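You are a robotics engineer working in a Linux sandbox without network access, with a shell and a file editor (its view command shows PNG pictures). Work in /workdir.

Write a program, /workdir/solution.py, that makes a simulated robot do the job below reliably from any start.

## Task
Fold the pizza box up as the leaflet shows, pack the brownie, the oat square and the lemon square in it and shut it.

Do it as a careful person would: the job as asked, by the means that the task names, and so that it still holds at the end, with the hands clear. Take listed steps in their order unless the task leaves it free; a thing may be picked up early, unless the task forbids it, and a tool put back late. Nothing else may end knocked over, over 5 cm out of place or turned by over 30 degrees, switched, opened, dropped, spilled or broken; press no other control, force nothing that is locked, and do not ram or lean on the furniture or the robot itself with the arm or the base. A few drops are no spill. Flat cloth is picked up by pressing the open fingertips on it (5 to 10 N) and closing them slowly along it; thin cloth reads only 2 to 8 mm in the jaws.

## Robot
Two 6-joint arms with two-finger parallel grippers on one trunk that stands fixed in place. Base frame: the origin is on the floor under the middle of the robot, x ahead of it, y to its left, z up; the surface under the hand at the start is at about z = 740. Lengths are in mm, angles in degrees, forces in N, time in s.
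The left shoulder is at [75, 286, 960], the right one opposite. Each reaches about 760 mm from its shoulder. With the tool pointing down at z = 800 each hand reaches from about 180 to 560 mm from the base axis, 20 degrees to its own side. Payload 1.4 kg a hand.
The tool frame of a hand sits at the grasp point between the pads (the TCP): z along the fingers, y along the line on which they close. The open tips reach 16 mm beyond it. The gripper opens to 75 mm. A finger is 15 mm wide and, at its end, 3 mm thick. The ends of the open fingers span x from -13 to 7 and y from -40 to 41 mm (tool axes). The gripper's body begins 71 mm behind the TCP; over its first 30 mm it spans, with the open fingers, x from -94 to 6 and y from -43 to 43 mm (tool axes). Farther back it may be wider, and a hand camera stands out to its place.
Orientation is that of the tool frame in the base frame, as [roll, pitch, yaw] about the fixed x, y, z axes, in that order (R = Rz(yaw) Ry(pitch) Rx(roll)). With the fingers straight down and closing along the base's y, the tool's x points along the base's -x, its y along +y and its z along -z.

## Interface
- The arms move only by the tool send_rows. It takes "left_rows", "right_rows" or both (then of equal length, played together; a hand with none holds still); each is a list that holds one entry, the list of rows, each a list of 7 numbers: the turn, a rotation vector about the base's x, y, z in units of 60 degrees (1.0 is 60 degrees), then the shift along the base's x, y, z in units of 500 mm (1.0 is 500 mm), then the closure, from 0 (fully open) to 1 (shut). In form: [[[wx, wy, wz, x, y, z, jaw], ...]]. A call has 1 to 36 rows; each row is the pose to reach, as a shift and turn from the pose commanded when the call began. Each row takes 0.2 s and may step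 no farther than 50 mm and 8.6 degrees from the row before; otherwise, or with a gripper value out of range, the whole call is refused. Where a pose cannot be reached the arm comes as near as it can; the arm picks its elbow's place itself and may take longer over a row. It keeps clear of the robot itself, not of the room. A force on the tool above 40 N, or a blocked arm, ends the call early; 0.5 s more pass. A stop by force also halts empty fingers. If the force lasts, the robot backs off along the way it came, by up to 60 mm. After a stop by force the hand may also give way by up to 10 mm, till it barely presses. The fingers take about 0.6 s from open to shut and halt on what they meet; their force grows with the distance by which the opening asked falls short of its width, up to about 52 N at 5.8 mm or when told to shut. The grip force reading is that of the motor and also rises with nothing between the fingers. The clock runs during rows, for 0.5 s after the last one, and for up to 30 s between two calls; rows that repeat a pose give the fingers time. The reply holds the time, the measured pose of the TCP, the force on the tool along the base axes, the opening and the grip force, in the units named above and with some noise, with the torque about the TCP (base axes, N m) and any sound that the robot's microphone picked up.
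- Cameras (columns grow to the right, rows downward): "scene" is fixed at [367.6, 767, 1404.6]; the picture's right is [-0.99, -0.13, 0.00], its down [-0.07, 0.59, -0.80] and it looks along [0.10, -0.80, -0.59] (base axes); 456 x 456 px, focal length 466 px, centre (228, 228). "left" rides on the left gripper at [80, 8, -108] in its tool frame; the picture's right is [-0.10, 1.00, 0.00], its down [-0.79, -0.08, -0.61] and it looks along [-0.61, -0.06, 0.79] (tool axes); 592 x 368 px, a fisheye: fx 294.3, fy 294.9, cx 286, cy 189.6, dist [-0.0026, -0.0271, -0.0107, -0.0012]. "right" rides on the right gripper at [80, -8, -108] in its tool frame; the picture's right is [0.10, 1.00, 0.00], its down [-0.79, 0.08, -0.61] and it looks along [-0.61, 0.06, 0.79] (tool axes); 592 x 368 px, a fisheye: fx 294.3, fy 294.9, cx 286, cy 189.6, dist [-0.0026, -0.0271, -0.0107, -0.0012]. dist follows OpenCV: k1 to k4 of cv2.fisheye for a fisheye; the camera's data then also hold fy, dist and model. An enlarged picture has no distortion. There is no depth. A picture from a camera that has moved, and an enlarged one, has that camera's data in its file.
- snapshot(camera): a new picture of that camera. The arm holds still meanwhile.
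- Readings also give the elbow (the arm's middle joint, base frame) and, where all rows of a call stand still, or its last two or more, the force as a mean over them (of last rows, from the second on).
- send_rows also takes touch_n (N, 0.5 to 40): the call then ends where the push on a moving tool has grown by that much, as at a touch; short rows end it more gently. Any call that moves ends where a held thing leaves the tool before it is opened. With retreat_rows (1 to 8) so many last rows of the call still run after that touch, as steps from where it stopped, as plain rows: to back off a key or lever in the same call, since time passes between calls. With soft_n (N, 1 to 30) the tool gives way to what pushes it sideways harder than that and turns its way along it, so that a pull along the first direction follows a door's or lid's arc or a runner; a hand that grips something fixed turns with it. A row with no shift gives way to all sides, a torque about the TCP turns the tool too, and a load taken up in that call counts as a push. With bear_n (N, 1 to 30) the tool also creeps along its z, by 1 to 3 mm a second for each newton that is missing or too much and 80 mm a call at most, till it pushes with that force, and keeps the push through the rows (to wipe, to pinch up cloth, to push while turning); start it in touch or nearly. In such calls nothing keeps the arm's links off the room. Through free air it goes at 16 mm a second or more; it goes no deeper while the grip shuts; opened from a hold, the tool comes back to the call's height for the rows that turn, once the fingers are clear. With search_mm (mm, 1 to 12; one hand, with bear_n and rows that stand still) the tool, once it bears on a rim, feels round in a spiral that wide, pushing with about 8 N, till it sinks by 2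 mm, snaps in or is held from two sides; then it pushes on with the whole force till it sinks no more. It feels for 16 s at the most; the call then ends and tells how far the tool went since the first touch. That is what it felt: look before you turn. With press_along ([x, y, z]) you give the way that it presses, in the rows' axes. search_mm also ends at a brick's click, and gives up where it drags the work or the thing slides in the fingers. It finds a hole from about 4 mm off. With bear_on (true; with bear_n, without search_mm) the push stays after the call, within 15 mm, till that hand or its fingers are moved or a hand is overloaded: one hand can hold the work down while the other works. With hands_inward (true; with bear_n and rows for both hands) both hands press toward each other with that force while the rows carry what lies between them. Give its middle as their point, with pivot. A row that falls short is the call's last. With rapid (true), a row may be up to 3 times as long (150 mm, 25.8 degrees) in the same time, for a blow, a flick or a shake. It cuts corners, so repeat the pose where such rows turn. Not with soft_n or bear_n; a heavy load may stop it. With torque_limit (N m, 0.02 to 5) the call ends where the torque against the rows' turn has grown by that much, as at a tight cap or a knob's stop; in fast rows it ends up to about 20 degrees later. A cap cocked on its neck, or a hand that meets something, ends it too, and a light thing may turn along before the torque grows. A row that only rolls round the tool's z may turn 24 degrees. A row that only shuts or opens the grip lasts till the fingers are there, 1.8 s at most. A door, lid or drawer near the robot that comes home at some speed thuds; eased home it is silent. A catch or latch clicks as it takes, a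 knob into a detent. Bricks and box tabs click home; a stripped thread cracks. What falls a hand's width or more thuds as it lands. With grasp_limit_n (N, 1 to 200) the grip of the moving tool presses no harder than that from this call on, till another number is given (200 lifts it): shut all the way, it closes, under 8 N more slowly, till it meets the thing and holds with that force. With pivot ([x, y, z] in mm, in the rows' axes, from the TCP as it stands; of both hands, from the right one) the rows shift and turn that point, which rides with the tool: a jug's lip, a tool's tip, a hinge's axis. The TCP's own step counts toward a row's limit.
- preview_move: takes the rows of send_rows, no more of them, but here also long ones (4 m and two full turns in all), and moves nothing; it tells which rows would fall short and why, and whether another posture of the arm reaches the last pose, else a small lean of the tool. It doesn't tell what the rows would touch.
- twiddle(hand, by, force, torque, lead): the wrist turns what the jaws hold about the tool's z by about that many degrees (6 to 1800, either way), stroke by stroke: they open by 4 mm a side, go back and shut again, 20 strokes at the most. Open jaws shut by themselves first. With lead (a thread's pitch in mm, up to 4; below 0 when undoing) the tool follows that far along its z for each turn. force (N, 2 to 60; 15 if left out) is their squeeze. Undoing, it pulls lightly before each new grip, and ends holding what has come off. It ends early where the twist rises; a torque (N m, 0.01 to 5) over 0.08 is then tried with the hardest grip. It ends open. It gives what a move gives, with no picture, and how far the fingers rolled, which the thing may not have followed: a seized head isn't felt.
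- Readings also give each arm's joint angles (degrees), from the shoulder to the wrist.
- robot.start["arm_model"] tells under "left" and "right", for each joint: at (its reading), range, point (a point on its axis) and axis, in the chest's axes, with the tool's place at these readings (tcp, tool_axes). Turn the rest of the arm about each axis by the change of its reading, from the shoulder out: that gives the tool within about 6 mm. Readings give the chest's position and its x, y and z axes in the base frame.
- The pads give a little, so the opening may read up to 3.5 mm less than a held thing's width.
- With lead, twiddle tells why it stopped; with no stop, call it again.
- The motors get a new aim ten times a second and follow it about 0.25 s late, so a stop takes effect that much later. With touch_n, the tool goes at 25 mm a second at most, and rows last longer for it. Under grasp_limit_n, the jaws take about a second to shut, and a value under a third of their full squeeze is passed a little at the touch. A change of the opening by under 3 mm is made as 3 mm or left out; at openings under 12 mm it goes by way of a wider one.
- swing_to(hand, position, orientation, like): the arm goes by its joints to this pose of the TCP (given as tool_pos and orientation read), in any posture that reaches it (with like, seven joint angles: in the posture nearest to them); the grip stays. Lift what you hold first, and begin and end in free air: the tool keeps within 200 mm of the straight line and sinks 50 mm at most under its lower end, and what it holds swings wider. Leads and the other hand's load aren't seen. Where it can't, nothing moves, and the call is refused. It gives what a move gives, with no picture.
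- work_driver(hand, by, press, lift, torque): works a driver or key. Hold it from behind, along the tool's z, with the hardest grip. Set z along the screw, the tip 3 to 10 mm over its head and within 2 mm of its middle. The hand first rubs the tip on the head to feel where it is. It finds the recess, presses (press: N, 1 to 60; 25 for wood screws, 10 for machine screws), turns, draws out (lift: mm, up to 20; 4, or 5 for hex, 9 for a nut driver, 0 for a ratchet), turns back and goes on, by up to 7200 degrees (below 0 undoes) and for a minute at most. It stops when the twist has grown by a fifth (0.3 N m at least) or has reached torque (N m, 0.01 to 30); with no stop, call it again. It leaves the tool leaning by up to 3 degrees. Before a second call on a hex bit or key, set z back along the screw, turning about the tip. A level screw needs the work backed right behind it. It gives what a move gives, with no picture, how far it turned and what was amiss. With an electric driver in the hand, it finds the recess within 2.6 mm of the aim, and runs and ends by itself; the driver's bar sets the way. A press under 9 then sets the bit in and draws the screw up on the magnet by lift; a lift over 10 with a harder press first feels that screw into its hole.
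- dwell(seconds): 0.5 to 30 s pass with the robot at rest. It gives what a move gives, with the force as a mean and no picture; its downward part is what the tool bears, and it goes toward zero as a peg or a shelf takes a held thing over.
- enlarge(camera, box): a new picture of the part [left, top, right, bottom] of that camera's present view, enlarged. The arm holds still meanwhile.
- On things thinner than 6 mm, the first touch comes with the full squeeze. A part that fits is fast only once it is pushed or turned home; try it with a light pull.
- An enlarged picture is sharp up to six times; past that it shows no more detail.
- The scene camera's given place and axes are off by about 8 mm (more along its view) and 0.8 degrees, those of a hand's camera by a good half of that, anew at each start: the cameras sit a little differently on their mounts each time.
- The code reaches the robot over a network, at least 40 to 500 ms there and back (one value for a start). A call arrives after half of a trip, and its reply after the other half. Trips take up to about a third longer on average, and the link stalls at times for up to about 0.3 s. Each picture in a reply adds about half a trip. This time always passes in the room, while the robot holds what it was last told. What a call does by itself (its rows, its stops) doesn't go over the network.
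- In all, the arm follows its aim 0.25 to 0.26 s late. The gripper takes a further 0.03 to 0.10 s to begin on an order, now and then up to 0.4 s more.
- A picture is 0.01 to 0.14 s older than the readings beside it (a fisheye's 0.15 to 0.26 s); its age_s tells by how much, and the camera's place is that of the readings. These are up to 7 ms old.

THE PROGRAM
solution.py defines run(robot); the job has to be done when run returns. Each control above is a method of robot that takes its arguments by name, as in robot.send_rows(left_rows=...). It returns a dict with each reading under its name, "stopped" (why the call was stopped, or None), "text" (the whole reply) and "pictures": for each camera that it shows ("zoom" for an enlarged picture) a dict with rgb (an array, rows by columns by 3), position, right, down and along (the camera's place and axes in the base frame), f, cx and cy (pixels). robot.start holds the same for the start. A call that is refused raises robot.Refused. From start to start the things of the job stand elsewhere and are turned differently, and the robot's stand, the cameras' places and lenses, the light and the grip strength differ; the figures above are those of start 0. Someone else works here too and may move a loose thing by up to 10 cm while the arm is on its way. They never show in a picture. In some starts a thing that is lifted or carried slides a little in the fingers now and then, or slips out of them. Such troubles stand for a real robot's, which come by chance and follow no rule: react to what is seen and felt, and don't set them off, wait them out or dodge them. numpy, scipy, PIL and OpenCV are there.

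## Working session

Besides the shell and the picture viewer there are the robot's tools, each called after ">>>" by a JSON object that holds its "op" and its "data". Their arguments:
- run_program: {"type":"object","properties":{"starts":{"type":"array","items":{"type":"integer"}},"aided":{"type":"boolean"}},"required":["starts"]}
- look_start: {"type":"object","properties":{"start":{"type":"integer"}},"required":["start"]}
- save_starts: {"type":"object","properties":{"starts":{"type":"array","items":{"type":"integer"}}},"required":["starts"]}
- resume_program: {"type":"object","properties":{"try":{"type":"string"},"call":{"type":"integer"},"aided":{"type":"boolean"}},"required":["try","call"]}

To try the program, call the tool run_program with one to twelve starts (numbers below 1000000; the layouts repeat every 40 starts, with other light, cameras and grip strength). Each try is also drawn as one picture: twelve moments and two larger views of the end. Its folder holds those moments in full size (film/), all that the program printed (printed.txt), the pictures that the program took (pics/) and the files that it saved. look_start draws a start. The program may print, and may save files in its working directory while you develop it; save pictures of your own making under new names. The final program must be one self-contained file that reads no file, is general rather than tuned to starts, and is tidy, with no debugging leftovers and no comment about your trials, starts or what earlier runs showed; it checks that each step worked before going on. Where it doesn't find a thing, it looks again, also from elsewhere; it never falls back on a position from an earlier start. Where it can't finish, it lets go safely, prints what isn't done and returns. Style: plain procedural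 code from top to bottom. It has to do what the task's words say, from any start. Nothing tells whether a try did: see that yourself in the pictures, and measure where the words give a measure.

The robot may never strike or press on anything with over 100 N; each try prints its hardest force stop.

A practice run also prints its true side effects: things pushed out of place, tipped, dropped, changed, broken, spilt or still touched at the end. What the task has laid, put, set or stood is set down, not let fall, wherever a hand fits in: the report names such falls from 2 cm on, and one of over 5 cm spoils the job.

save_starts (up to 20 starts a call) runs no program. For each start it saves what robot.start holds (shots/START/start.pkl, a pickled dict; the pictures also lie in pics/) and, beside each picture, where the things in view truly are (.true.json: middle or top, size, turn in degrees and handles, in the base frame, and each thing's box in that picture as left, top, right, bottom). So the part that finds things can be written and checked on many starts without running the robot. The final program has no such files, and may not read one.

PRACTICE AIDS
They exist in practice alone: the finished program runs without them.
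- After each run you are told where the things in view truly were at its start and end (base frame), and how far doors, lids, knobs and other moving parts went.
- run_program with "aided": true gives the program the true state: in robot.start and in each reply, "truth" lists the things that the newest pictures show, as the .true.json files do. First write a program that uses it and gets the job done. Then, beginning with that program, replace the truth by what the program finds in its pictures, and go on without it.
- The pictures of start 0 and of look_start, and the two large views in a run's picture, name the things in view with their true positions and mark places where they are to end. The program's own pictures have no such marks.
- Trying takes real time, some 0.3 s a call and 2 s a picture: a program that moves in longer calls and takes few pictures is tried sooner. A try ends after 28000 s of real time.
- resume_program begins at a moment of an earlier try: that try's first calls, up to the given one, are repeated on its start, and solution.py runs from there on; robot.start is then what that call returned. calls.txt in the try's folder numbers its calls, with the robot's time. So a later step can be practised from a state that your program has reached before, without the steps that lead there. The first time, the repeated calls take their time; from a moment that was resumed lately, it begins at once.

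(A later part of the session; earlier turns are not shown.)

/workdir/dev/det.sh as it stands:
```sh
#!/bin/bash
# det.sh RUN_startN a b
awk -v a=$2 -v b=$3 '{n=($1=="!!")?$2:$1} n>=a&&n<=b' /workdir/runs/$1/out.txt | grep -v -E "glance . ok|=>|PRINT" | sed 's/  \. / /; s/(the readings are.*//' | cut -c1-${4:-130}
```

```bash
cd /workdir && bash dev/det.sh 073_start46 469 499 170
```

```text
469 look r q0.83 d2,1,-1 bw37/35 l8/10 | 371,171,-89 
469 ===== shutting the lid cpu116
469 planned both score 24 n1 cpu1 t1211 374,171,-90
475  l -102,193,118 e-1,-1,-3 F1,4,-3 w36.1 r 101,193,118 e3,2,-1 F-1,2,-2 w36.1 | 371,171,-89 
476  l -88,193,118 e-7,3,-1 F1,3,-3 w36.1 r 87,193,118 e11,3,-4 F1,-2,1 w36.1 | 371,171,-89 
477  l -82,191,120 e-3,0,-1 F1,0,0 w36.1 r 82,191,120 e4,1,-1 F-1,-0,0 w36.1 | 371,170,-89 
478  l -78,190,121 e2,-1,-0 F2,-0,0 w36.1 r 78,190,121 e0,-1,-1 F-2,-0,0 w36.1 | 371,170,-89 llw70 rlw71
479  l -76,189,122 e-0,-3,-3 F3,-0,1 w36.5 r 76,189,122 e-1,2,1 F-1,-2,3 w36.1 | 371,170,-89 
480  l -74,189,122 e0,-3,-1 F4,-1,1 w36.5 r 74,189,122 e2,-2,-1 F-2,-2,3 w36.5 | 372,169,-89 rlw78
481  l -72,189,122 e0,-2,-1 F5,-1,2 w36.5 r 72,189,122 e1,-2,-1 F-4,-1,2 w36.1 | 372,169,-89 llw79 rlw89
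482  l -72,189,122 e0,-0,1 F6,0,1 w36.5 r 72,189,122 e1,-2,-1 F-4,-1,2 w36.1 | 372,169,-89 
483  l -72,173,134 e0,-0,1 F5,-0,2 w36.5 r 72,173,134 e-1,-1,1 F-8,1,-1 w36.5 | 370,168,-89 bw42 llw81 rlw91
484  l -72,149,146 e0,-1,2 F5,-1,2 w36.5 r 72,149,146 e-1,-1,2 F-9,2,-1 w36.1 | 370,168,-89 bw49 l15
485  l -72,126,153 e-1,1,2 F4,-2,1 w36.5 r 72,126,153 e-3,1,3 F-7,0,-1 w36.1 | 370,168,-88 bw52 l22 rlw93
486  l -72,101,157 e-1,-2,-2 F5,-2,0 w36.5 r 72,101,157 e-2,-3,3 F-8,2,-2 w36.1 | 369,168,-88 bw58 llw83 l26
487  l -72,74,157 e-0,-3,-1 F5,-2,-2 w36.5 r 72,74,157 e-3,-0,4 F-6,-0,-2 w36.1 | 367,166,-86 bw69 l25
488  l -72,48,152 e2,-6,-6 F7,2,-3 w57.8 r 72,48,152 e0,-2,0 F-9,2,-3 w58.1 | 367,166,-86 bw79 llw86 rbe89
489  l -72,22,143 e2,-6,-3 F4,-1,0 w64.6 r 72,22,143 e0,1,3 F-6,-1,-1 w66.9 | 362,166,-84 l22 lf100
490  l -72,1,130 e2,-7,-1 F8,2,-4 w64.6 r 72,1,130 e2,1,1 F-3,-3,1 w66.9 | 358,167,-83 lbe90 l31 rlw95
491  l -72,-13,114 e3,-7,0 F8,2,-5 w65.0 r 72,-13,114 e3,0,-1 F-4,-2,1 w66.5 | 358,167,-83 l44
492  l -72,-23,95 e5,-13,1 F7,2,-4 w61.6 r 72,-23,95 e5,-3,-6 F-3,-2,1 w58.5 | 358,168,-83 l58 rlw96
493  l -72,-30,75 e5,-12,-1 F4,0,-1 w33.1 r 72,-30,75 e4,-6,-8 F-3,-1,1 w32.7 | 357,167,-86 l71 rlw94
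494  l -72,-30,75 e5,-12,-1 F4,0,-1 w33.1 r 72,-30,75 e4,-6,-8 F-4,-0,1 w30.4 | 357,166,-86 
!! 495 stopped in row 6 (right hand): the held thing left the tool; the commanded pose is now the measured one
496  l -126,-43,118 e-1,1,1 F-1,-1,1 w33.1 r 132,-41,110 e-1,0,1 F3,-1,1 w29.6 | 357,169,-87 l69 rlw88
```

```bash
cd /workdir; wc -l src/*.py; cat src/a_arm.py src/b_box.py
```

```text
   334 src/a_arm.py
   260 src/b_box.py
   286 src/c_see.py
   177 src/d_look.py
   519 src/e_fold.py
   407 src/f_pack.py
    47 src/g_run.py
   145 src/z_dev.py
  2175 total
"""Fold the pizza box as its leaflet shows, pack the three cakes in it and shut it.

Lengths are in mm, forces in N. The box frame has its origin on the table under the middle of the
box's floor, x across the box and y toward the lid.
"""
import re
from contextlib import suppress
from itertools import cycle, product

import cv2
import numpy as np
from scipy.ndimage import binary_opening, map_coordinates
from scipy.optimize import least_squares
from scipy.spatial import cKDTree
from scipy.spatial.transform import Rotation

HANDS = ('left', 'right')
OTHER = {'left': 'right', 'right': 'left'}
SIGN = {'left': 1, 'right': -1}
TABLE = 740.0
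X_AXIS, Y_AXIS, UP = np.eye(3)
DOWN = np.diag([-1.0, 1.0, -1.0])
S = {}  # what is known just now: the robot, its arms, the box and the room round it


class Setback(Exception):
    """A move or a step did not go as planned."""


class Unfinished(Exception):
    """The job cannot be taken further."""


def sind(a):
    return np.sin(np.radians(a))


def cosd(a):
    return np.cos(np.radians(a))


def norm(v):
    return np.linalg.norm(v, axis=-1)


def rot(w):
    w = np.asarray(w, float)
    return Rotation.from_rotvec(w.reshape(-1, 3)).as_matrix().reshape(w.shape[:-1] + (3, 3))


def turn(axis, degrees):
    return rot(np.radians(np.asarray(degrees, float))[..., None] * axis)


def rotvec(R):
    return Rotation.from_matrix(R.reshape(-1, 3, 3)).as_rotvec().reshape(R.shape[:-1])


def times(R, v):
    return (R @ np.asarray(v, float)[..., None])[..., 0]


def inverse(R):
    return np.swapaxes(R, -1, -2)


# ---------------------------------------------------------------- the arms

Q_ZERO = np.radians([0, 0, 90, 0, 90, 0])
Q_LOW = np.radians([-148, -88, 2, -88, 2, -118])
Q_HIGH = np.radians([173, 118, 175, 88, 178, 118])
JOINTS = np.array([[60, 0, 919.1], [80, 0, 960], [80, 0, 1224], [325, 0, 1284], [399, 0, 1284], [434.3, 0, 1284]])
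TCP = np.array([565.3, 0, 1240])
TOOL = np.array([[0, 0, 1.0], [0, 1, 0], [-1, 0, 0]])
TIP = np.array([0, 0, 14.0])  # the fingertips in the tool frame
MASSES = [(1, 1.24, (80, 0, 1092)), (2, 0.85, (202.5, 0, 1254)), (3, 0.46, (362, 0, 1284)),
          (4, 0.35, (434.3, 0, 1284)), (5, 0.7, (480.3, 0, 1280))]  # link, kg, place
STIFFNESS = np.array([80, 80, 80, 10, 10, 10.0])  # N m per radian
FRICTION = np.radians([0.45, 0.85, 0.55, 0.3, 0.45, 0.45])  # how far the joints trail their command
LASH = np.array([0.185, 0.03, 0.05, 0.05, 0.04, 0.08])  # how far they trail their reading, degrees
Q_USUAL = np.radians([20, 25, 85, 70, 90, 0])
# Errors of an arm, as expected and their spread. Rows: the joints' offsets, their bend per N m of weight, their play
# under it and their drift per radian (degrees); the shift and turn of the camera on its mount, and of the arm's foot.
ERRORS = np.array([[0, 0.7, -0.3, 0, 0, 0], [0, 0, 0.22, 0, 0, 0], [0, 0, 0, 0.2, 0.05, 0.35],
                   [0, 0, -0.4, -0.55, -0.4, 0], [0, 0, 0, 0, 0, 0], [5, 0, -2.5, 0, -1.2, 0]])
ERROR_SPREAD = np.array([[0.7, 0.7, 0.7, 2, 2, 2], [0, 0, 0.03, 0, 0.3, 0], [0, 0, 0, 0.2, 0, 0.3],
                         [0.3, 0.3, 0.3, 0.3, 0.3, 0.3], [3, 3, 4, 0.35, 0.35, 0.35], [15, 8, 5, 0.4, 0.6, 0]])
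AS_READ = 0 * ERRORS  # the arm as the robot takes it to be


def foot(hand, errors=None):
    """Turn and shift that take an arm to its place on the trunk."""
    shift, tilt = np.split((S['errors'][hand] if errors is None else errors)[5], 2)
    R, pivot = rot(np.radians(tilt)), np.array([60, 0, 900])
    return R, pivot - R @ pivot + shift + [0, 300 * SIGN[hand], 0]


def links(hand, q, errors=None):
    """Turn and shift of each link, and the point and direction of each joint's axis."""
    s = SIGN[hand]
    axes = np.array([[0, 0, -s], [0, 1, 0], [0, 1, 0], [0, 1, 0], [0, 0, s], [-s, 0, 0]], float)
    turns, (R, t), out = rot((q - Q_ZERO)[..., None] * axes), foot(hand, errors), []
    for i in range(6):
        point = R @ JOINTS[i] + t + 0 * q[..., :3]
        R = R @ turns[..., i, :, :]
        t = point - R @ JOINTS[i]
        out.append((R, t, point, R @ axes[i]))
    return out


def forward(hand, q, errors=None):
    R, t = links(hand, q, errors)[5][:2]
    return R @ TCP + t, R @ TOOL


def backward(hand, p, R, errors=None):
    """Joint angles for a tool pose, and their margin to the limits in degrees (below 0: out of reach)."""
    s, (R0, t0) = SIGN[hand], foot(hand, errors)
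    c = (p + R @ [-44, 0, -166.3] - t0) @ R0 - [60, 0, 960]
    az = np.arctan2(c[..., 1], c[..., 0])
    ca, sa = np.cos(az)[..., None], np.sin(az)[..., None]
    M = R0.T @ R @ TOOL.T
    m0, m1 = ca * M[..., 0, :] + sa * M[..., 1, :], ca * M[..., 1, :] - sa * M[..., 0, :]
    pitch = (np.arctan2(-M[..., 2, 0], m0[..., 0]) + np.pi / 2) % (2 * np.pi) - np.pi / 2
    r, z = np.hypot(c[..., 0], c[..., 1]) - 20 - 74 * np.cos(pitch), c[..., 2] + 74 * np.sin(pitch)
    d = np.hypot(r, z)
    upper = np.arctan2(r, z) - np.arccos(np.clip((264 ** 2 + d * d - 252.24 ** 2) / (528 * d), -1, 1))
    fore = np.arctan2(r - 264 * np.sin(upper), z - 264 * np.cos(upper)) % (2 * np.pi) - np.radians(76.24)
    q = np.stack([-s * az, upper, fore - upper + np.pi / 2, pitch - fore,
                  np.pi / 2 + s * np.arcsin(np.clip(m1[..., 0], -1, 1)), -s * np.arctan2(-m1[..., 2], m1[..., 1])], -1)
    return q, np.minimum(np.degrees(np.minimum(q - Q_LOW, Q_HIGH - q)).min(-1), (514 - d) / 2)


def torques(L, point, force):
    """Joint torques (N m) of a force at a point."""
    return np.stack([(np.cross(axis, point - at) * force).sum(-1) for _, _, at, axis in L], -1) / 1000


def weight_torques(hand, q):
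    L = links(hand, q)
    return sum(torques(L, L[i][0] @ c + L[i][1], -9.81 * m * UP) * (np.arange(6) <= i) for i, m, c in MASSES)


def misreading(hand, q, lag=0.0, errors=None, tau=None):
    """True minus read joint angles; `lag` is how far the readings are behind their command, `tau` the load."""
    offset, bend, play, drift = (S['errors'][hand] if errors is None else errors)[:4]
    tau = weight_torques(hand, q) if tau is None else tau
    return np.radians(offset + bend * tau + play * np.tanh(tau / 0.05) + drift * (q - Q_USUAL) - LASH * np.tanh(lag / 0.0026))


def read_joints(hand):
    R = Rotation.from_euler('xyz', S['reply'][hand + '_orientation'], degrees=True).as_matrix()
    return backward(hand, np.array(S['reply'][hand + '_tool_pos']), R, AS_READ)[0]


def true_joints(hand):
    q = read_joints(hand)
    lag = S[hand]['sent'] - q
    return q + misreading(hand, q, lag, tau=weight_torques(hand, q) - STIFFNESS * lag * S[hand]['F'].any())


def opening(hand):
    return S['reply'][hand + '_gripper_width']


def take_over(hand, w):
    """Go on from where the arm is read to be."""
    q = read_joints(hand)
    S[hand] = dict(sent=q, aim=q + misreading(hand, q), lead=np.zeros(6), w=w, F=np.zeros(3), off=np.zeros(3), adrift=True)


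# ---------------------------------------------------------------- moving

def pose(p, R, w=None, off=TIP, F=(0, 0, 0), n=0):
    """A waypoint: the tool's point `off` is at p and pushes with F; the jaws are w apart; n rows lead there."""
    return dict(p=np.array(p, float), R=R, w=w, off=np.array(off, float), F=np.array(F, float), n=n)


def shifted(k, by, **changes):
    return dict(k, p=k['p'] + by, **changes)


def sided(s, way):
    """A way as it is (s = 1), or its mirror image across the box for the other hand (s = -1)."""
    M, N = np.diag([s, 1, 1]), np.diag([1, s, 1])
    return [dict(k, p=M @ k['p'], R=M @ k['R'] @ N, off=N @ k['off'], F=M @ k['F']) for k in way]


def leaning(tilt, pitch, spin=180):
    """A tool turned about the upright, then leant toward the box's right and toward its front."""
    return turn(X_AXIS, tilt) @ turn(Y_AXIS, pitch) @ turn(UP, spin) @ DOWN


def on_box(way):
    c, R = S['place']
    return [dict(k, p=c + R @ k['p'], R=R @ k['R'], F=R @ k['F']) for k in way]


def tool_poses(way):
    return np.array([k['p'] - k['R'] @ k['off'] for k in way]), np.array([k['R'] for k in way])


def call(control, **arguments):
    """Use one of the robot's controls, and count the clicks that are heard meanwhile."""
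    reply = getattr(S['robot'], control)(**arguments)
    S['clicks'] += reply['text'].count('click')
    return reply


def send(jobs, pace=11, resumes=3, **options):
    """Play rows of joint targets and openings, for one hand or both. Card that leaves the jaws does not end them."""
    parts, tables = 0, {}
    for hand, rows in jobs.items():
        Q = np.vstack([S[hand]['sent'], rows[:, :6]])
        p, R = forward(hand, Q)
        parts = np.max([parts + 0 * rows[:, 0], norm(np.diff(p, axis=0)) / 44,
                        np.degrees(norm(rotvec(R[1:] @ inverse(R[:-1])))) / 7.8,
                        np.degrees(abs(np.diff(Q, axis=0))).max(1) / pace], 0)
    steps = np.concatenate([i + np.arange(1, m + 1) / m for i, m in enumerate(parts.astype(int) + 1)])
    fine = {hand: np.array([np.interp(steps, range(len(rows) + 1), np.r_[first, column]) for first, column
                            in zip(S[hand]['sent'], rows.T)] + [rows[np.ceil(steps - 1e-6).astype(int) - 1, 6]]).T
            for hand, rows in jobs.items()}
    for first in range(0, len(steps), 36):
        for hand in jobs:
            chunk = fine[hand][first:first + 36]
            (p0, R0), (p, R) = forward(hand, S[hand]['sent'], AS_READ), forward(hand, chunk[:, :6], AS_READ)
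            table = np.c_[np.degrees(rotvec(R @ R0.T)) / 60, (p - p0) / 500, np.clip(1 - chunk[:, 6] / 75, 0, 1)]
            tables[hand + '_rows'] = [table.tolist()]
            S[hand].update(sent=chunk[-1, :6], w=chunk[-1, 6])
        S['reply'] = reply = call('send_rows', **options, **tables)
        short = re.search(r'\(row (\d+): ([^;]*); short by', reply['text'])
        if reply['stopped'] and 'held thing' in reply['stopped'] and resumes:
            row = min(first + int(re.search(r'\d+', reply['stopped'])[0]), len(steps) - 1)
            pressing = {hand: np.r_[S[hand]['sent'], S[hand]['w']][None] for hand in HANDS
                        if hand not in jobs and S[hand]['F'].any()}
            for hand in HANDS:
                S[hand].update(sent=read_joints(hand), adrift=True)
            if pressing:
                send(pressing)
            return send({hand: rows[row:] for hand, rows in fine.items()}, pace, resumes - 1, **options)
        if reply['stopped'] or short:
            for hand in HANDS if reply['stopped'] else jobs:
                take_over(hand, 0 if S[hand]['w'] == 0 else opening(hand))
                if not reply['stopped']:
                    S[hand]['sent'] = fine[hand][first + int(short[1]) - 1, :6]
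            S['margin'] = min(S['margin'] + 4 * ('body' in reply['text']), 18)
            raise Setback(reply['stopped'] or short[2])


def swing_true(hand):
    """After a stop or a shortfall, make the arm's command the one that is kept here."""
    p, R = forward(hand, S[hand]['sent'], AS_READ)
    try:
        S['reply'] = call(
            'swing_to', hand=hand, position=p.tolist(), like=list(S['reply'][hand + '_joint angles']),
            orientation=Rotation.from_matrix(R).as_euler('xyz', degrees=True).tolist())
        S[hand]['adrift'] = False
    except S['robot'].Refused as refusal:
        print('Refused:', refusal)


def follow(jobs, wait=0, **options):
    """Take the arms through true joint angles, allowing for misreading and friction."""
    rows = {}
    for hand, (Q, W, push) in jobs.items():
        arm, lead = S[hand], []
        for step in np.diff(np.vstack([arm['aim'], Q]), axis=0):
            arm['lead'] = np.clip(arm['lead'] + 3 * step, -FRICTION, FRICTION)
            lead.append(arm['lead'])
        aims = np.c_[np.clip(Q - misreading(hand, Q) + lead + push, Q_LOW + 0.02, Q_HIGH - 0.02), W]
        rows[hand], arm['aim'] = np.vstack([aims] + [aims[-1]] * wait), Q[-1]
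    send(rows, **options)


def overshoot(hand, Q, point, force):
    """How far the soft joints must be aimed beyond Q to push with that force."""
    push = torques(links(hand, Q), point, force) / STIFFNESS
    return push * np.minimum(1, 76 / (norm(forward(hand, Q + push)[0] - forward(hand, Q)[0]) + 1e-9))[..., None]


def straight(hand, way, step, swing):
    """Joint angles, openings and pushes that lead straight from waypoint to waypoint."""
    arm, rows = S[hand], []
    (p, R), w, F, off = forward(hand, arm['aim']), arm['w'], arm['F'], arm['off']
    for k in way:
        start, v = p + R @ k['off'], rotvec(k['R'] @ R.T)
        far = max(norm(k['p'] - start), norm(k['p'] - k['R'] @ k['off'] - p))
        n = k['n'] or int(max(far / step, np.degrees(norm(v)) / swing, norm(k['F'] - F) / 3.5)) + 1
        w = w if k['w'] is None else k['w']
        for t in np.arange(1, n + 1) / n:
            Rt, c = rot(v * t) @ R, start + (k['p'] - start) * t
            rows.append((c - Rt @ k['off'], Rt, w, c + Rt @ (off - k['off']) * (1 - t), F + (k['F'] - F) * t))
        p, R, F, off = rows[-1][0], rows[-1][1], k['F'], k['off']
    P, R, W, touch, forces = (np.array(column) for column in zip(*rows))
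    Q, margin = backward(hand, P, R)
    if margin.min() < -1:
        raise Setback('a pose is beyond the %s arm' % hand)
    return Q, W, overshoot(hand, Q, touch, forces)


def move_hands(ways, step=30, swing=6.5, **options):
    loaded = max(norm(k['F']) for hand, way in ways.items() for k in way + [S[hand]]) > 6
    follow({hand: straight(hand, way, step, swing) for hand, way in ways.items()}, pace=6 if loaded else 11, **options)
    for hand, way in ways.items():
        S[hand].update(F=way[-1]['F'], off=way[-1]['off'])


def move(hand, way, **options):
    move_hands({hand: way}, **options)


def work(hand, way, **options):
    move(hand, on_box(way), **options)


def fingertips(hand):
    p, R = forward(hand, true_joints(hand))
    return p + R @ TIP


def touching(hand):
    """Where that point of the tool is which its last waypoint was about."""
    p, R = forward(hand, true_joints(hand))
    return p + R @ S[hand]['off']


def pushing(hand):
    """The force with which the tool pushes, from how far the joints stay behind their command."""
    q, trust = read_joints(hand), 1 / np.array([0.4, 1.3, 0.8, 0.1, 0.08, 0.08])
    p, R = forward(hand, q)
    J = torques(links(hand, q), p + R @ S[hand]['off'], np.eye(3)).T
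    return np.linalg.lstsq(J * trust[:, None], STIFFNESS * (S[hand]['sent'] - q) * trust, rcond=None)[0]


# ---------------------------------------------------------------- the box

def mirrored(half):
    return half + [(-x, y) for x, y in half[::-1]]


def flipped(s, outline):
    return [(s * x, y) for x, y in outline]


# Each panel: its parent, a point of its crease, the way out from there and its outline, all as it lies flat.
PANELS = {'floor': (None, (0, 0), (0, 1), mirrored([(76.5, 81.6), (76.5, -81.6)])),
          'front wall': ('floor', (0, -81.6), (0, -1), mirrored([(76.3, -81.6), (76.3, -128.6)])),
          'wall top': ('front wall', (0, -128.6), (0, -1), mirrored([(72.4, -128.6), (72, -135.3)])),
          'inner wall': ('wall top', (0, -135.3), (0, -1), mirrored([(72, -135.3), (69.6, -178.4)])),
          'back wall': ('floor', (0, 81.6), (0, 1), mirrored([(75.5, 128.9), (75.5, 81.6)])),
          'lid': ('back wall', (0, 128.9), (0, 1), mirrored([(72, 280.4), (72, 128.9)])),
          'lid flap': ('lid', (0, 280.4), (0, 1), mirrored([(54.8, 318.5), (66.4, 280.4)]))}
LATCHED = {'front wall': 89.4, 'wall top': 84, 'inner wall': 96, 'left side': 89.5, 'right side': 89.5,
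           'left front ear': 90, 'right front ear': 90}  # the angles that the tabs in their slots fix
SIDE = {-1: 'left', 1: 'right'}
for s, name in SIDE.items():
    PANELS[name + ' side'] = ('floor', (76.5 * s, 0), (s, 0), flipped(
        s, [(76.5, 78.25), (121.9, 78.25), (121.9, -78.25), (76.5, -78.25)]))
    PANELS[name + ' front ear'] = (name + ' side', (0, -78.25), (0, -1), flipped(
        s, [(78.6, -78.25), (119.9, -78.25), (119.8, -117.2), (109.6, -136.9), (78.6, -136.9)]))
    PANELS[name + ' back ear'] = (name + ' side', (0, 78.25), (0, 1), flipped(
        s, [(78.7, 78.25), (78.7, 131.9), (110.5, 131.9), (120, 112.4), (120, 78.25)]))
    PANELS[name + ' lid wing'] = ('lid', (72 * s, 0), (s, 0), flipped(
        s, [(72, 273), (109.7, 258.1), (109.8, 176.7), (102.6, 162.3), (94.8, 150), (86.9, 141.1), (79, 135.9),
            (72, 134.2)]))


def panel_frames(angles):
    """Turn and shift that take each panel from flat to its place in the box frame."""
    frames = {}
    for name, (parent, crease, out, _) in PANELS.items():
        R0, t0 = frames[parent] if parent else (np.eye(3), np.zeros(3))
        crease, R = np.array([*crease, 1.5]), turn(np.array([out[1], -out[0], 0.0]), angles.get(name, 0))
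        frames[name] = (R0 @ R, t0 + R0 @ (crease - R @ crease))
    return frames


def spread(outline, step=8):
    """Points all over a panel."""
    P = np.array(outline, 'f4')
    grid = np.mgrid[P[:, 0].min():P[:, 0].max():step, P[:, 1].min():P[:, 1].max():step].reshape(2, -1).T
    points = [p for p in grid if cv2.pointPolygonTest(P, (float(p[0]), float(p[1])), False) > 0]
    for a, b in zip(P, np.roll(P, 1, 0)):
        points += list(np.linspace(a, b, int(norm(b - a) / step) + 2))
    return np.c_[points, np.full(len(points), 1.5)]


PANEL_POINTS = {name: spread(panel[3]) for name, panel in PANELS.items()}


def card_points(angles, skip=()):
    return np.vstack([PANEL_POINTS[name] @ R.T + t for name, (R, t) in panel_frames(angles).items() if name not in skip])


def placed(x, y, yaw):
    return np.array([x, y, TABLE]), turn(UP, yaw)


def yaw_of(R):
    return np.degrees(np.arctan2(R[1, 0], R[0, 0]))


def spot_of(place):
    return np.array([*place[0][:2], yaw_of(place[1])])


def to_box(p):
    return (p - S['place'][0]) @ S['place'][1]


def from_box(p):
    return np.asarray(p, float) @ S['place'][1].T + S['place'][0]


# ---------------------------------------------------------------- keeping clear

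# The arm as balls (x, y, z, radius): a finger and the gripper in the tool frame, the rest on its links.
FINGER = np.array([(0, 2, 8, 6), (-8, 5, -15, 13), (-15, 9, -44, 20), (-50, 10, -50, 15), (-82, 11, -56, 15)], float)
PALM = np.array([(-20, 22, -78, 24), (-68, 22, -78, 24), (-20, -22, -78, 24), (-68, -22, -78, 24), (-44, 0, -105, 32),
                 (-44, 0, -135, 32), (-44, 0, -166, 32), (92, 0, -120, 22), (20, 0, -118, 10), (55, 0, -119, 10)], float)
LIMBS = {3: np.array([(399, 0, 1319, 40), (399, 0, 1349, 44), (325, 0, 1284, 38), (362, 0, 1314, 38)], float),
         2: np.array([(x, 0, 1284, 35) for x in (275, 225, 175, 125, 80)], float),
         1: np.array([(80, 0, z, 40) for z in (1224, 1145, 1066)], float)}
RADII = np.vstack([FINGER, FINGER, PALM, *LIMBS.values()])[:, 3]
CELL, MAP_CORNER, MAP_SHAPE = 4.0, np.array([0, -700.0]), (250, 350)  # the map of the table


def balls(hand, q, w, errors=None):
    L = links(hand, q, errors)
    R, p = L[5][0] @ TOOL, L[5][0] @ TCP + L[5][1]
    finger = FINGER[:, :3] + np.asarray(w, float)[..., None, None] * [0, 0.5, 0] + 0 * p[..., None, :]
    tool = np.concatenate([finger, finger * [1, -1, 1], PALM[:, :3] + 0 * p[..., None, :]], -2)
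    limbs = [B[:, :3] @ inverse(L[i][0]) + L[i][1][..., None, :] for i, B in LIMBS.items()]
    return np.concatenate([tool @ inverse(R) + p[..., None, :]] + limbs, -2)


def aimed_balls(hand, Q, w, push=0):
    """The arm where the robot takes it to be sent."""
    return balls(hand, Q - misreading(hand, Q) + push, w, AS_READ)


def on_map(distances, P):
    cell = np.clip(((P[..., :2] - MAP_CORNER) / CELL + 0.5).astype(int), 0, np.array(MAP_SHAPE) - 1)
    return distances[cell[..., 0], cell[..., 1]]


def off_body(hand, B):
    """Least distance of the balls from the robot's chest and shoulder."""
    d = np.minimum(np.hypot(np.maximum(B[..., 0] - 161, 0), np.maximum(B[..., 2] - 857, 0)),
                   np.hypot(B[..., 0] - 60, B[..., 1] - 300 * SIGN[hand]) - 66)
    return (d - RADII)[..., :-6].min(-1) - S['margin']


def room(B):
    """Least distance of the balls from the table and the things on it."""
    d = B[..., 2] - TABLE - 3
    d[..., [0, 1, 5, 6]] = 999
    for distances, top in S['things']:
        d = np.minimum(d, np.hypot(on_map(distances, B), np.maximum(B[..., 2] - top, 0)))
    return (d - RADII).min(-1)


def off_card(B, skip=()):
    """Least distance of the balls from the panels that stand up."""
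    P = card_points(S['angles'], skip)
    P = np.vstack([from_box(P[P[:, 2] > 8]), np.zeros(3)])
    return (np.minimum(cKDTree(P).query(B, distance_upper_bound=120)[0], 120) - RADII).min(-1)


def apart(B, other):
    """Least distance of the balls from those of the other arm, in any of its poses."""
    A, C = B.reshape(-1, 3).astype('f4'), other.reshape(-1, 3).astype('f4')
    d = np.sqrt(np.maximum((A * A).sum(1)[:, None] + (C * C).sum(1) - 2 * A @ C.T, 0))
    d -= np.tile(RADII, len(C) // len(RADII)).astype('f4')
    return (d.min(1).reshape(B.shape[:-1]) - RADII).min(-1)


def arm_now(hand):
    """The arm where it is and where it is aimed."""
    return np.array([balls(hand, S[hand]['aim'], S[hand]['w']), balls(hand, S[hand]['sent'], S[hand]['w'], AS_READ)])


def reach(hand, way):
    """Joint angles, their margins and the balls along a way, and the balls where its forces aim the arm."""
    P, R = tool_poses(way)
    Q, margin = backward(hand, P, R)
    W = [k['w'] or 0 for k in way]
    push = overshoot(hand, Q, np.array([k['p'] for k in way]), np.array([k['F'] for k in way]))
    return Q, margin, balls(hand, Q, W), aimed_balls(hand, Q, W, push)


def between(points):
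    return np.vstack([np.linspace(a, b, int(np.degrees(abs(b - a).max()) / 3.5) + 2)[1:]
                      for a, b in zip(points[:-1], points[1:])])


def raised(hand, p, R, z):
    """Joint angles at the highest place up to z over a pose that the arm reaches."""
    Q, margin = backward(hand, p + np.linspace(0, max(z - p[2], 0), 9)[:, None] * UP, R + np.zeros((9, 1, 1)))
    return Q[max(np.cumprod(margin > 2).sum() - 1, 0)]


def travel(hand, target, wait=0):
    """Go to a waypoint in free air by a route that keeps clear of everything."""
    arm, dice = S[hand], np.random.default_rng(0)
    w = arm['w'] if target['w'] is None else target['w']
    start, end = forward(hand, arm['aim']), (target['p'] - target['R'] @ target['off'], target['R'])
    goal, margin = backward(hand, *end)
    if margin < -1:
        raise Setback('a pose is beyond the %s arm' % hand)
    other, best = arm_now(OTHER[hand]), (-np.inf, None)
    for attempt in range(160):
        heights = [0, 860, 900, 950][attempt] + np.zeros(2) if attempt < 4 else dice.uniform(800, 1000, 2)
        a, b = raised(hand, *start, heights[0]), raised(hand, *end, heights[1])
        middle = (a + b) / 2 + (attempt > 3) * dice.normal(0, [0.3, 0.35, 0.25, 0.3, 0.25, 0.2])
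        Q = between([arm['aim'], a, np.clip(middle, Q_LOW + 0.1, Q_HIGH - 0.1), b, goal])
        B = balls(hand, Q, max(w, arm['w']))
        tips = forward(hand, Q)[0][:, 2] - 14 - TABLE
        clear = np.min([room(B) * 2, off_body(hand, aimed_balls(hand, Q, 75)) * 2, off_card(B) * 1.5,
                        apart(B, other) - 5, tips], 0)
        score = clear.min() - min(clear[0], clear[-1], 30)
        if score > best[0]:
            best = (score, Q)
        if score > -3:
            break
    if best[0] < -20:
        raise Setback('no clear way for the %s arm' % hand)
    p, R = forward(hand, np.vstack([arm['aim'], best[1]]))
    cost = np.cumsum(np.maximum(norm(np.diff(p, axis=0)) / 38, np.degrees(norm(rotvec(R[1:] @ inverse(R[:-1])))) / 7.2))
    at = np.linspace(0, cost[-1], int(cost[-1]) + 2)[1:]
    Q = np.array([np.interp(at, np.r_[0, cost], np.r_[first, column]) for first, column in zip(arm['aim'], best[1].T)]).T
    arm['F'], arm['off'] = np.zeros(3), target['off']
    follow({hand: (Q, [w] * len(Q), 0)}, wait=wait)
    if arm['adrift']:
        swing_true(hand)


def park(hand):
    """Take a hand out of the way, to its own side of the box."""
    y = np.clip(SIGN[hand] * S['place'][0][1] + 310, 330, 560)
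    target = pose([250, y * SIGN[hand], 975], turn(UP, SIGN[hand] * (y - 300) / 6) @ DOWN, 75)
    if norm(fingertips(hand) - target['p']) > 60:
        travel(hand, target)


def lift_off(hand, height=70, w=None):
    """Stop pushing and go straight up."""
    p, R = forward(hand, S[hand]['aim'])
    top = forward(hand, raised(hand, p, R, p[2] + height))[0]
    move(hand, [pose(p + R @ TIP, R, w, n=3), pose(top + R @ TIP, R)])


def recover():
    """After a setback: let go and lift clear, last the hand that holds the box down."""
    for hand in sorted(HANDS, key=lambda hand: norm(S[hand]['F'])):
        for _ in range(3):
            try:
                if fingertips(hand)[2] < 880 or S[hand]['F'].any():
                    lift_off(hand, w=min(opening(hand) + 20, 75) if opening(hand) > 1 else 0)
                if S[hand]['adrift']:
                    swing_true(hand)
                break
            except (Setback, S['robot'].Refused):
                take_over(hand, opening(hand))


def attempt(action, *arguments):
    """Do something, and tell whether it went through without a setback."""
    try:
        action(*arguments)
        return True
    except (Setback, S['robot'].Refused) as setback:
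        print('Setback:', setback)
        recover()
        return False


def merit(hand, way, skip=None):
    """How safely the arm goes a way on the box (under 0: not at all), and its balls on it, as reached and as aimed."""
    way = on_box(way)
    margin = backward(hand, *tool_poses(way))[1].min()
    if margin < 0:
        return 4 * margin - 20, None
    _, _, B, aimed = reach(hand, way)
    score = min(4 * margin, 2 * room(B).min(), 2 * off_body(hand, aimed).min())
    if skip is not None and score > 0:
        score = min(score, 3 * off_card(B, skip).min())
    return score, np.stack([B, aimed], 1)


def best_of(plans):
    return max(plans, key=lambda plan: plan[0])
```

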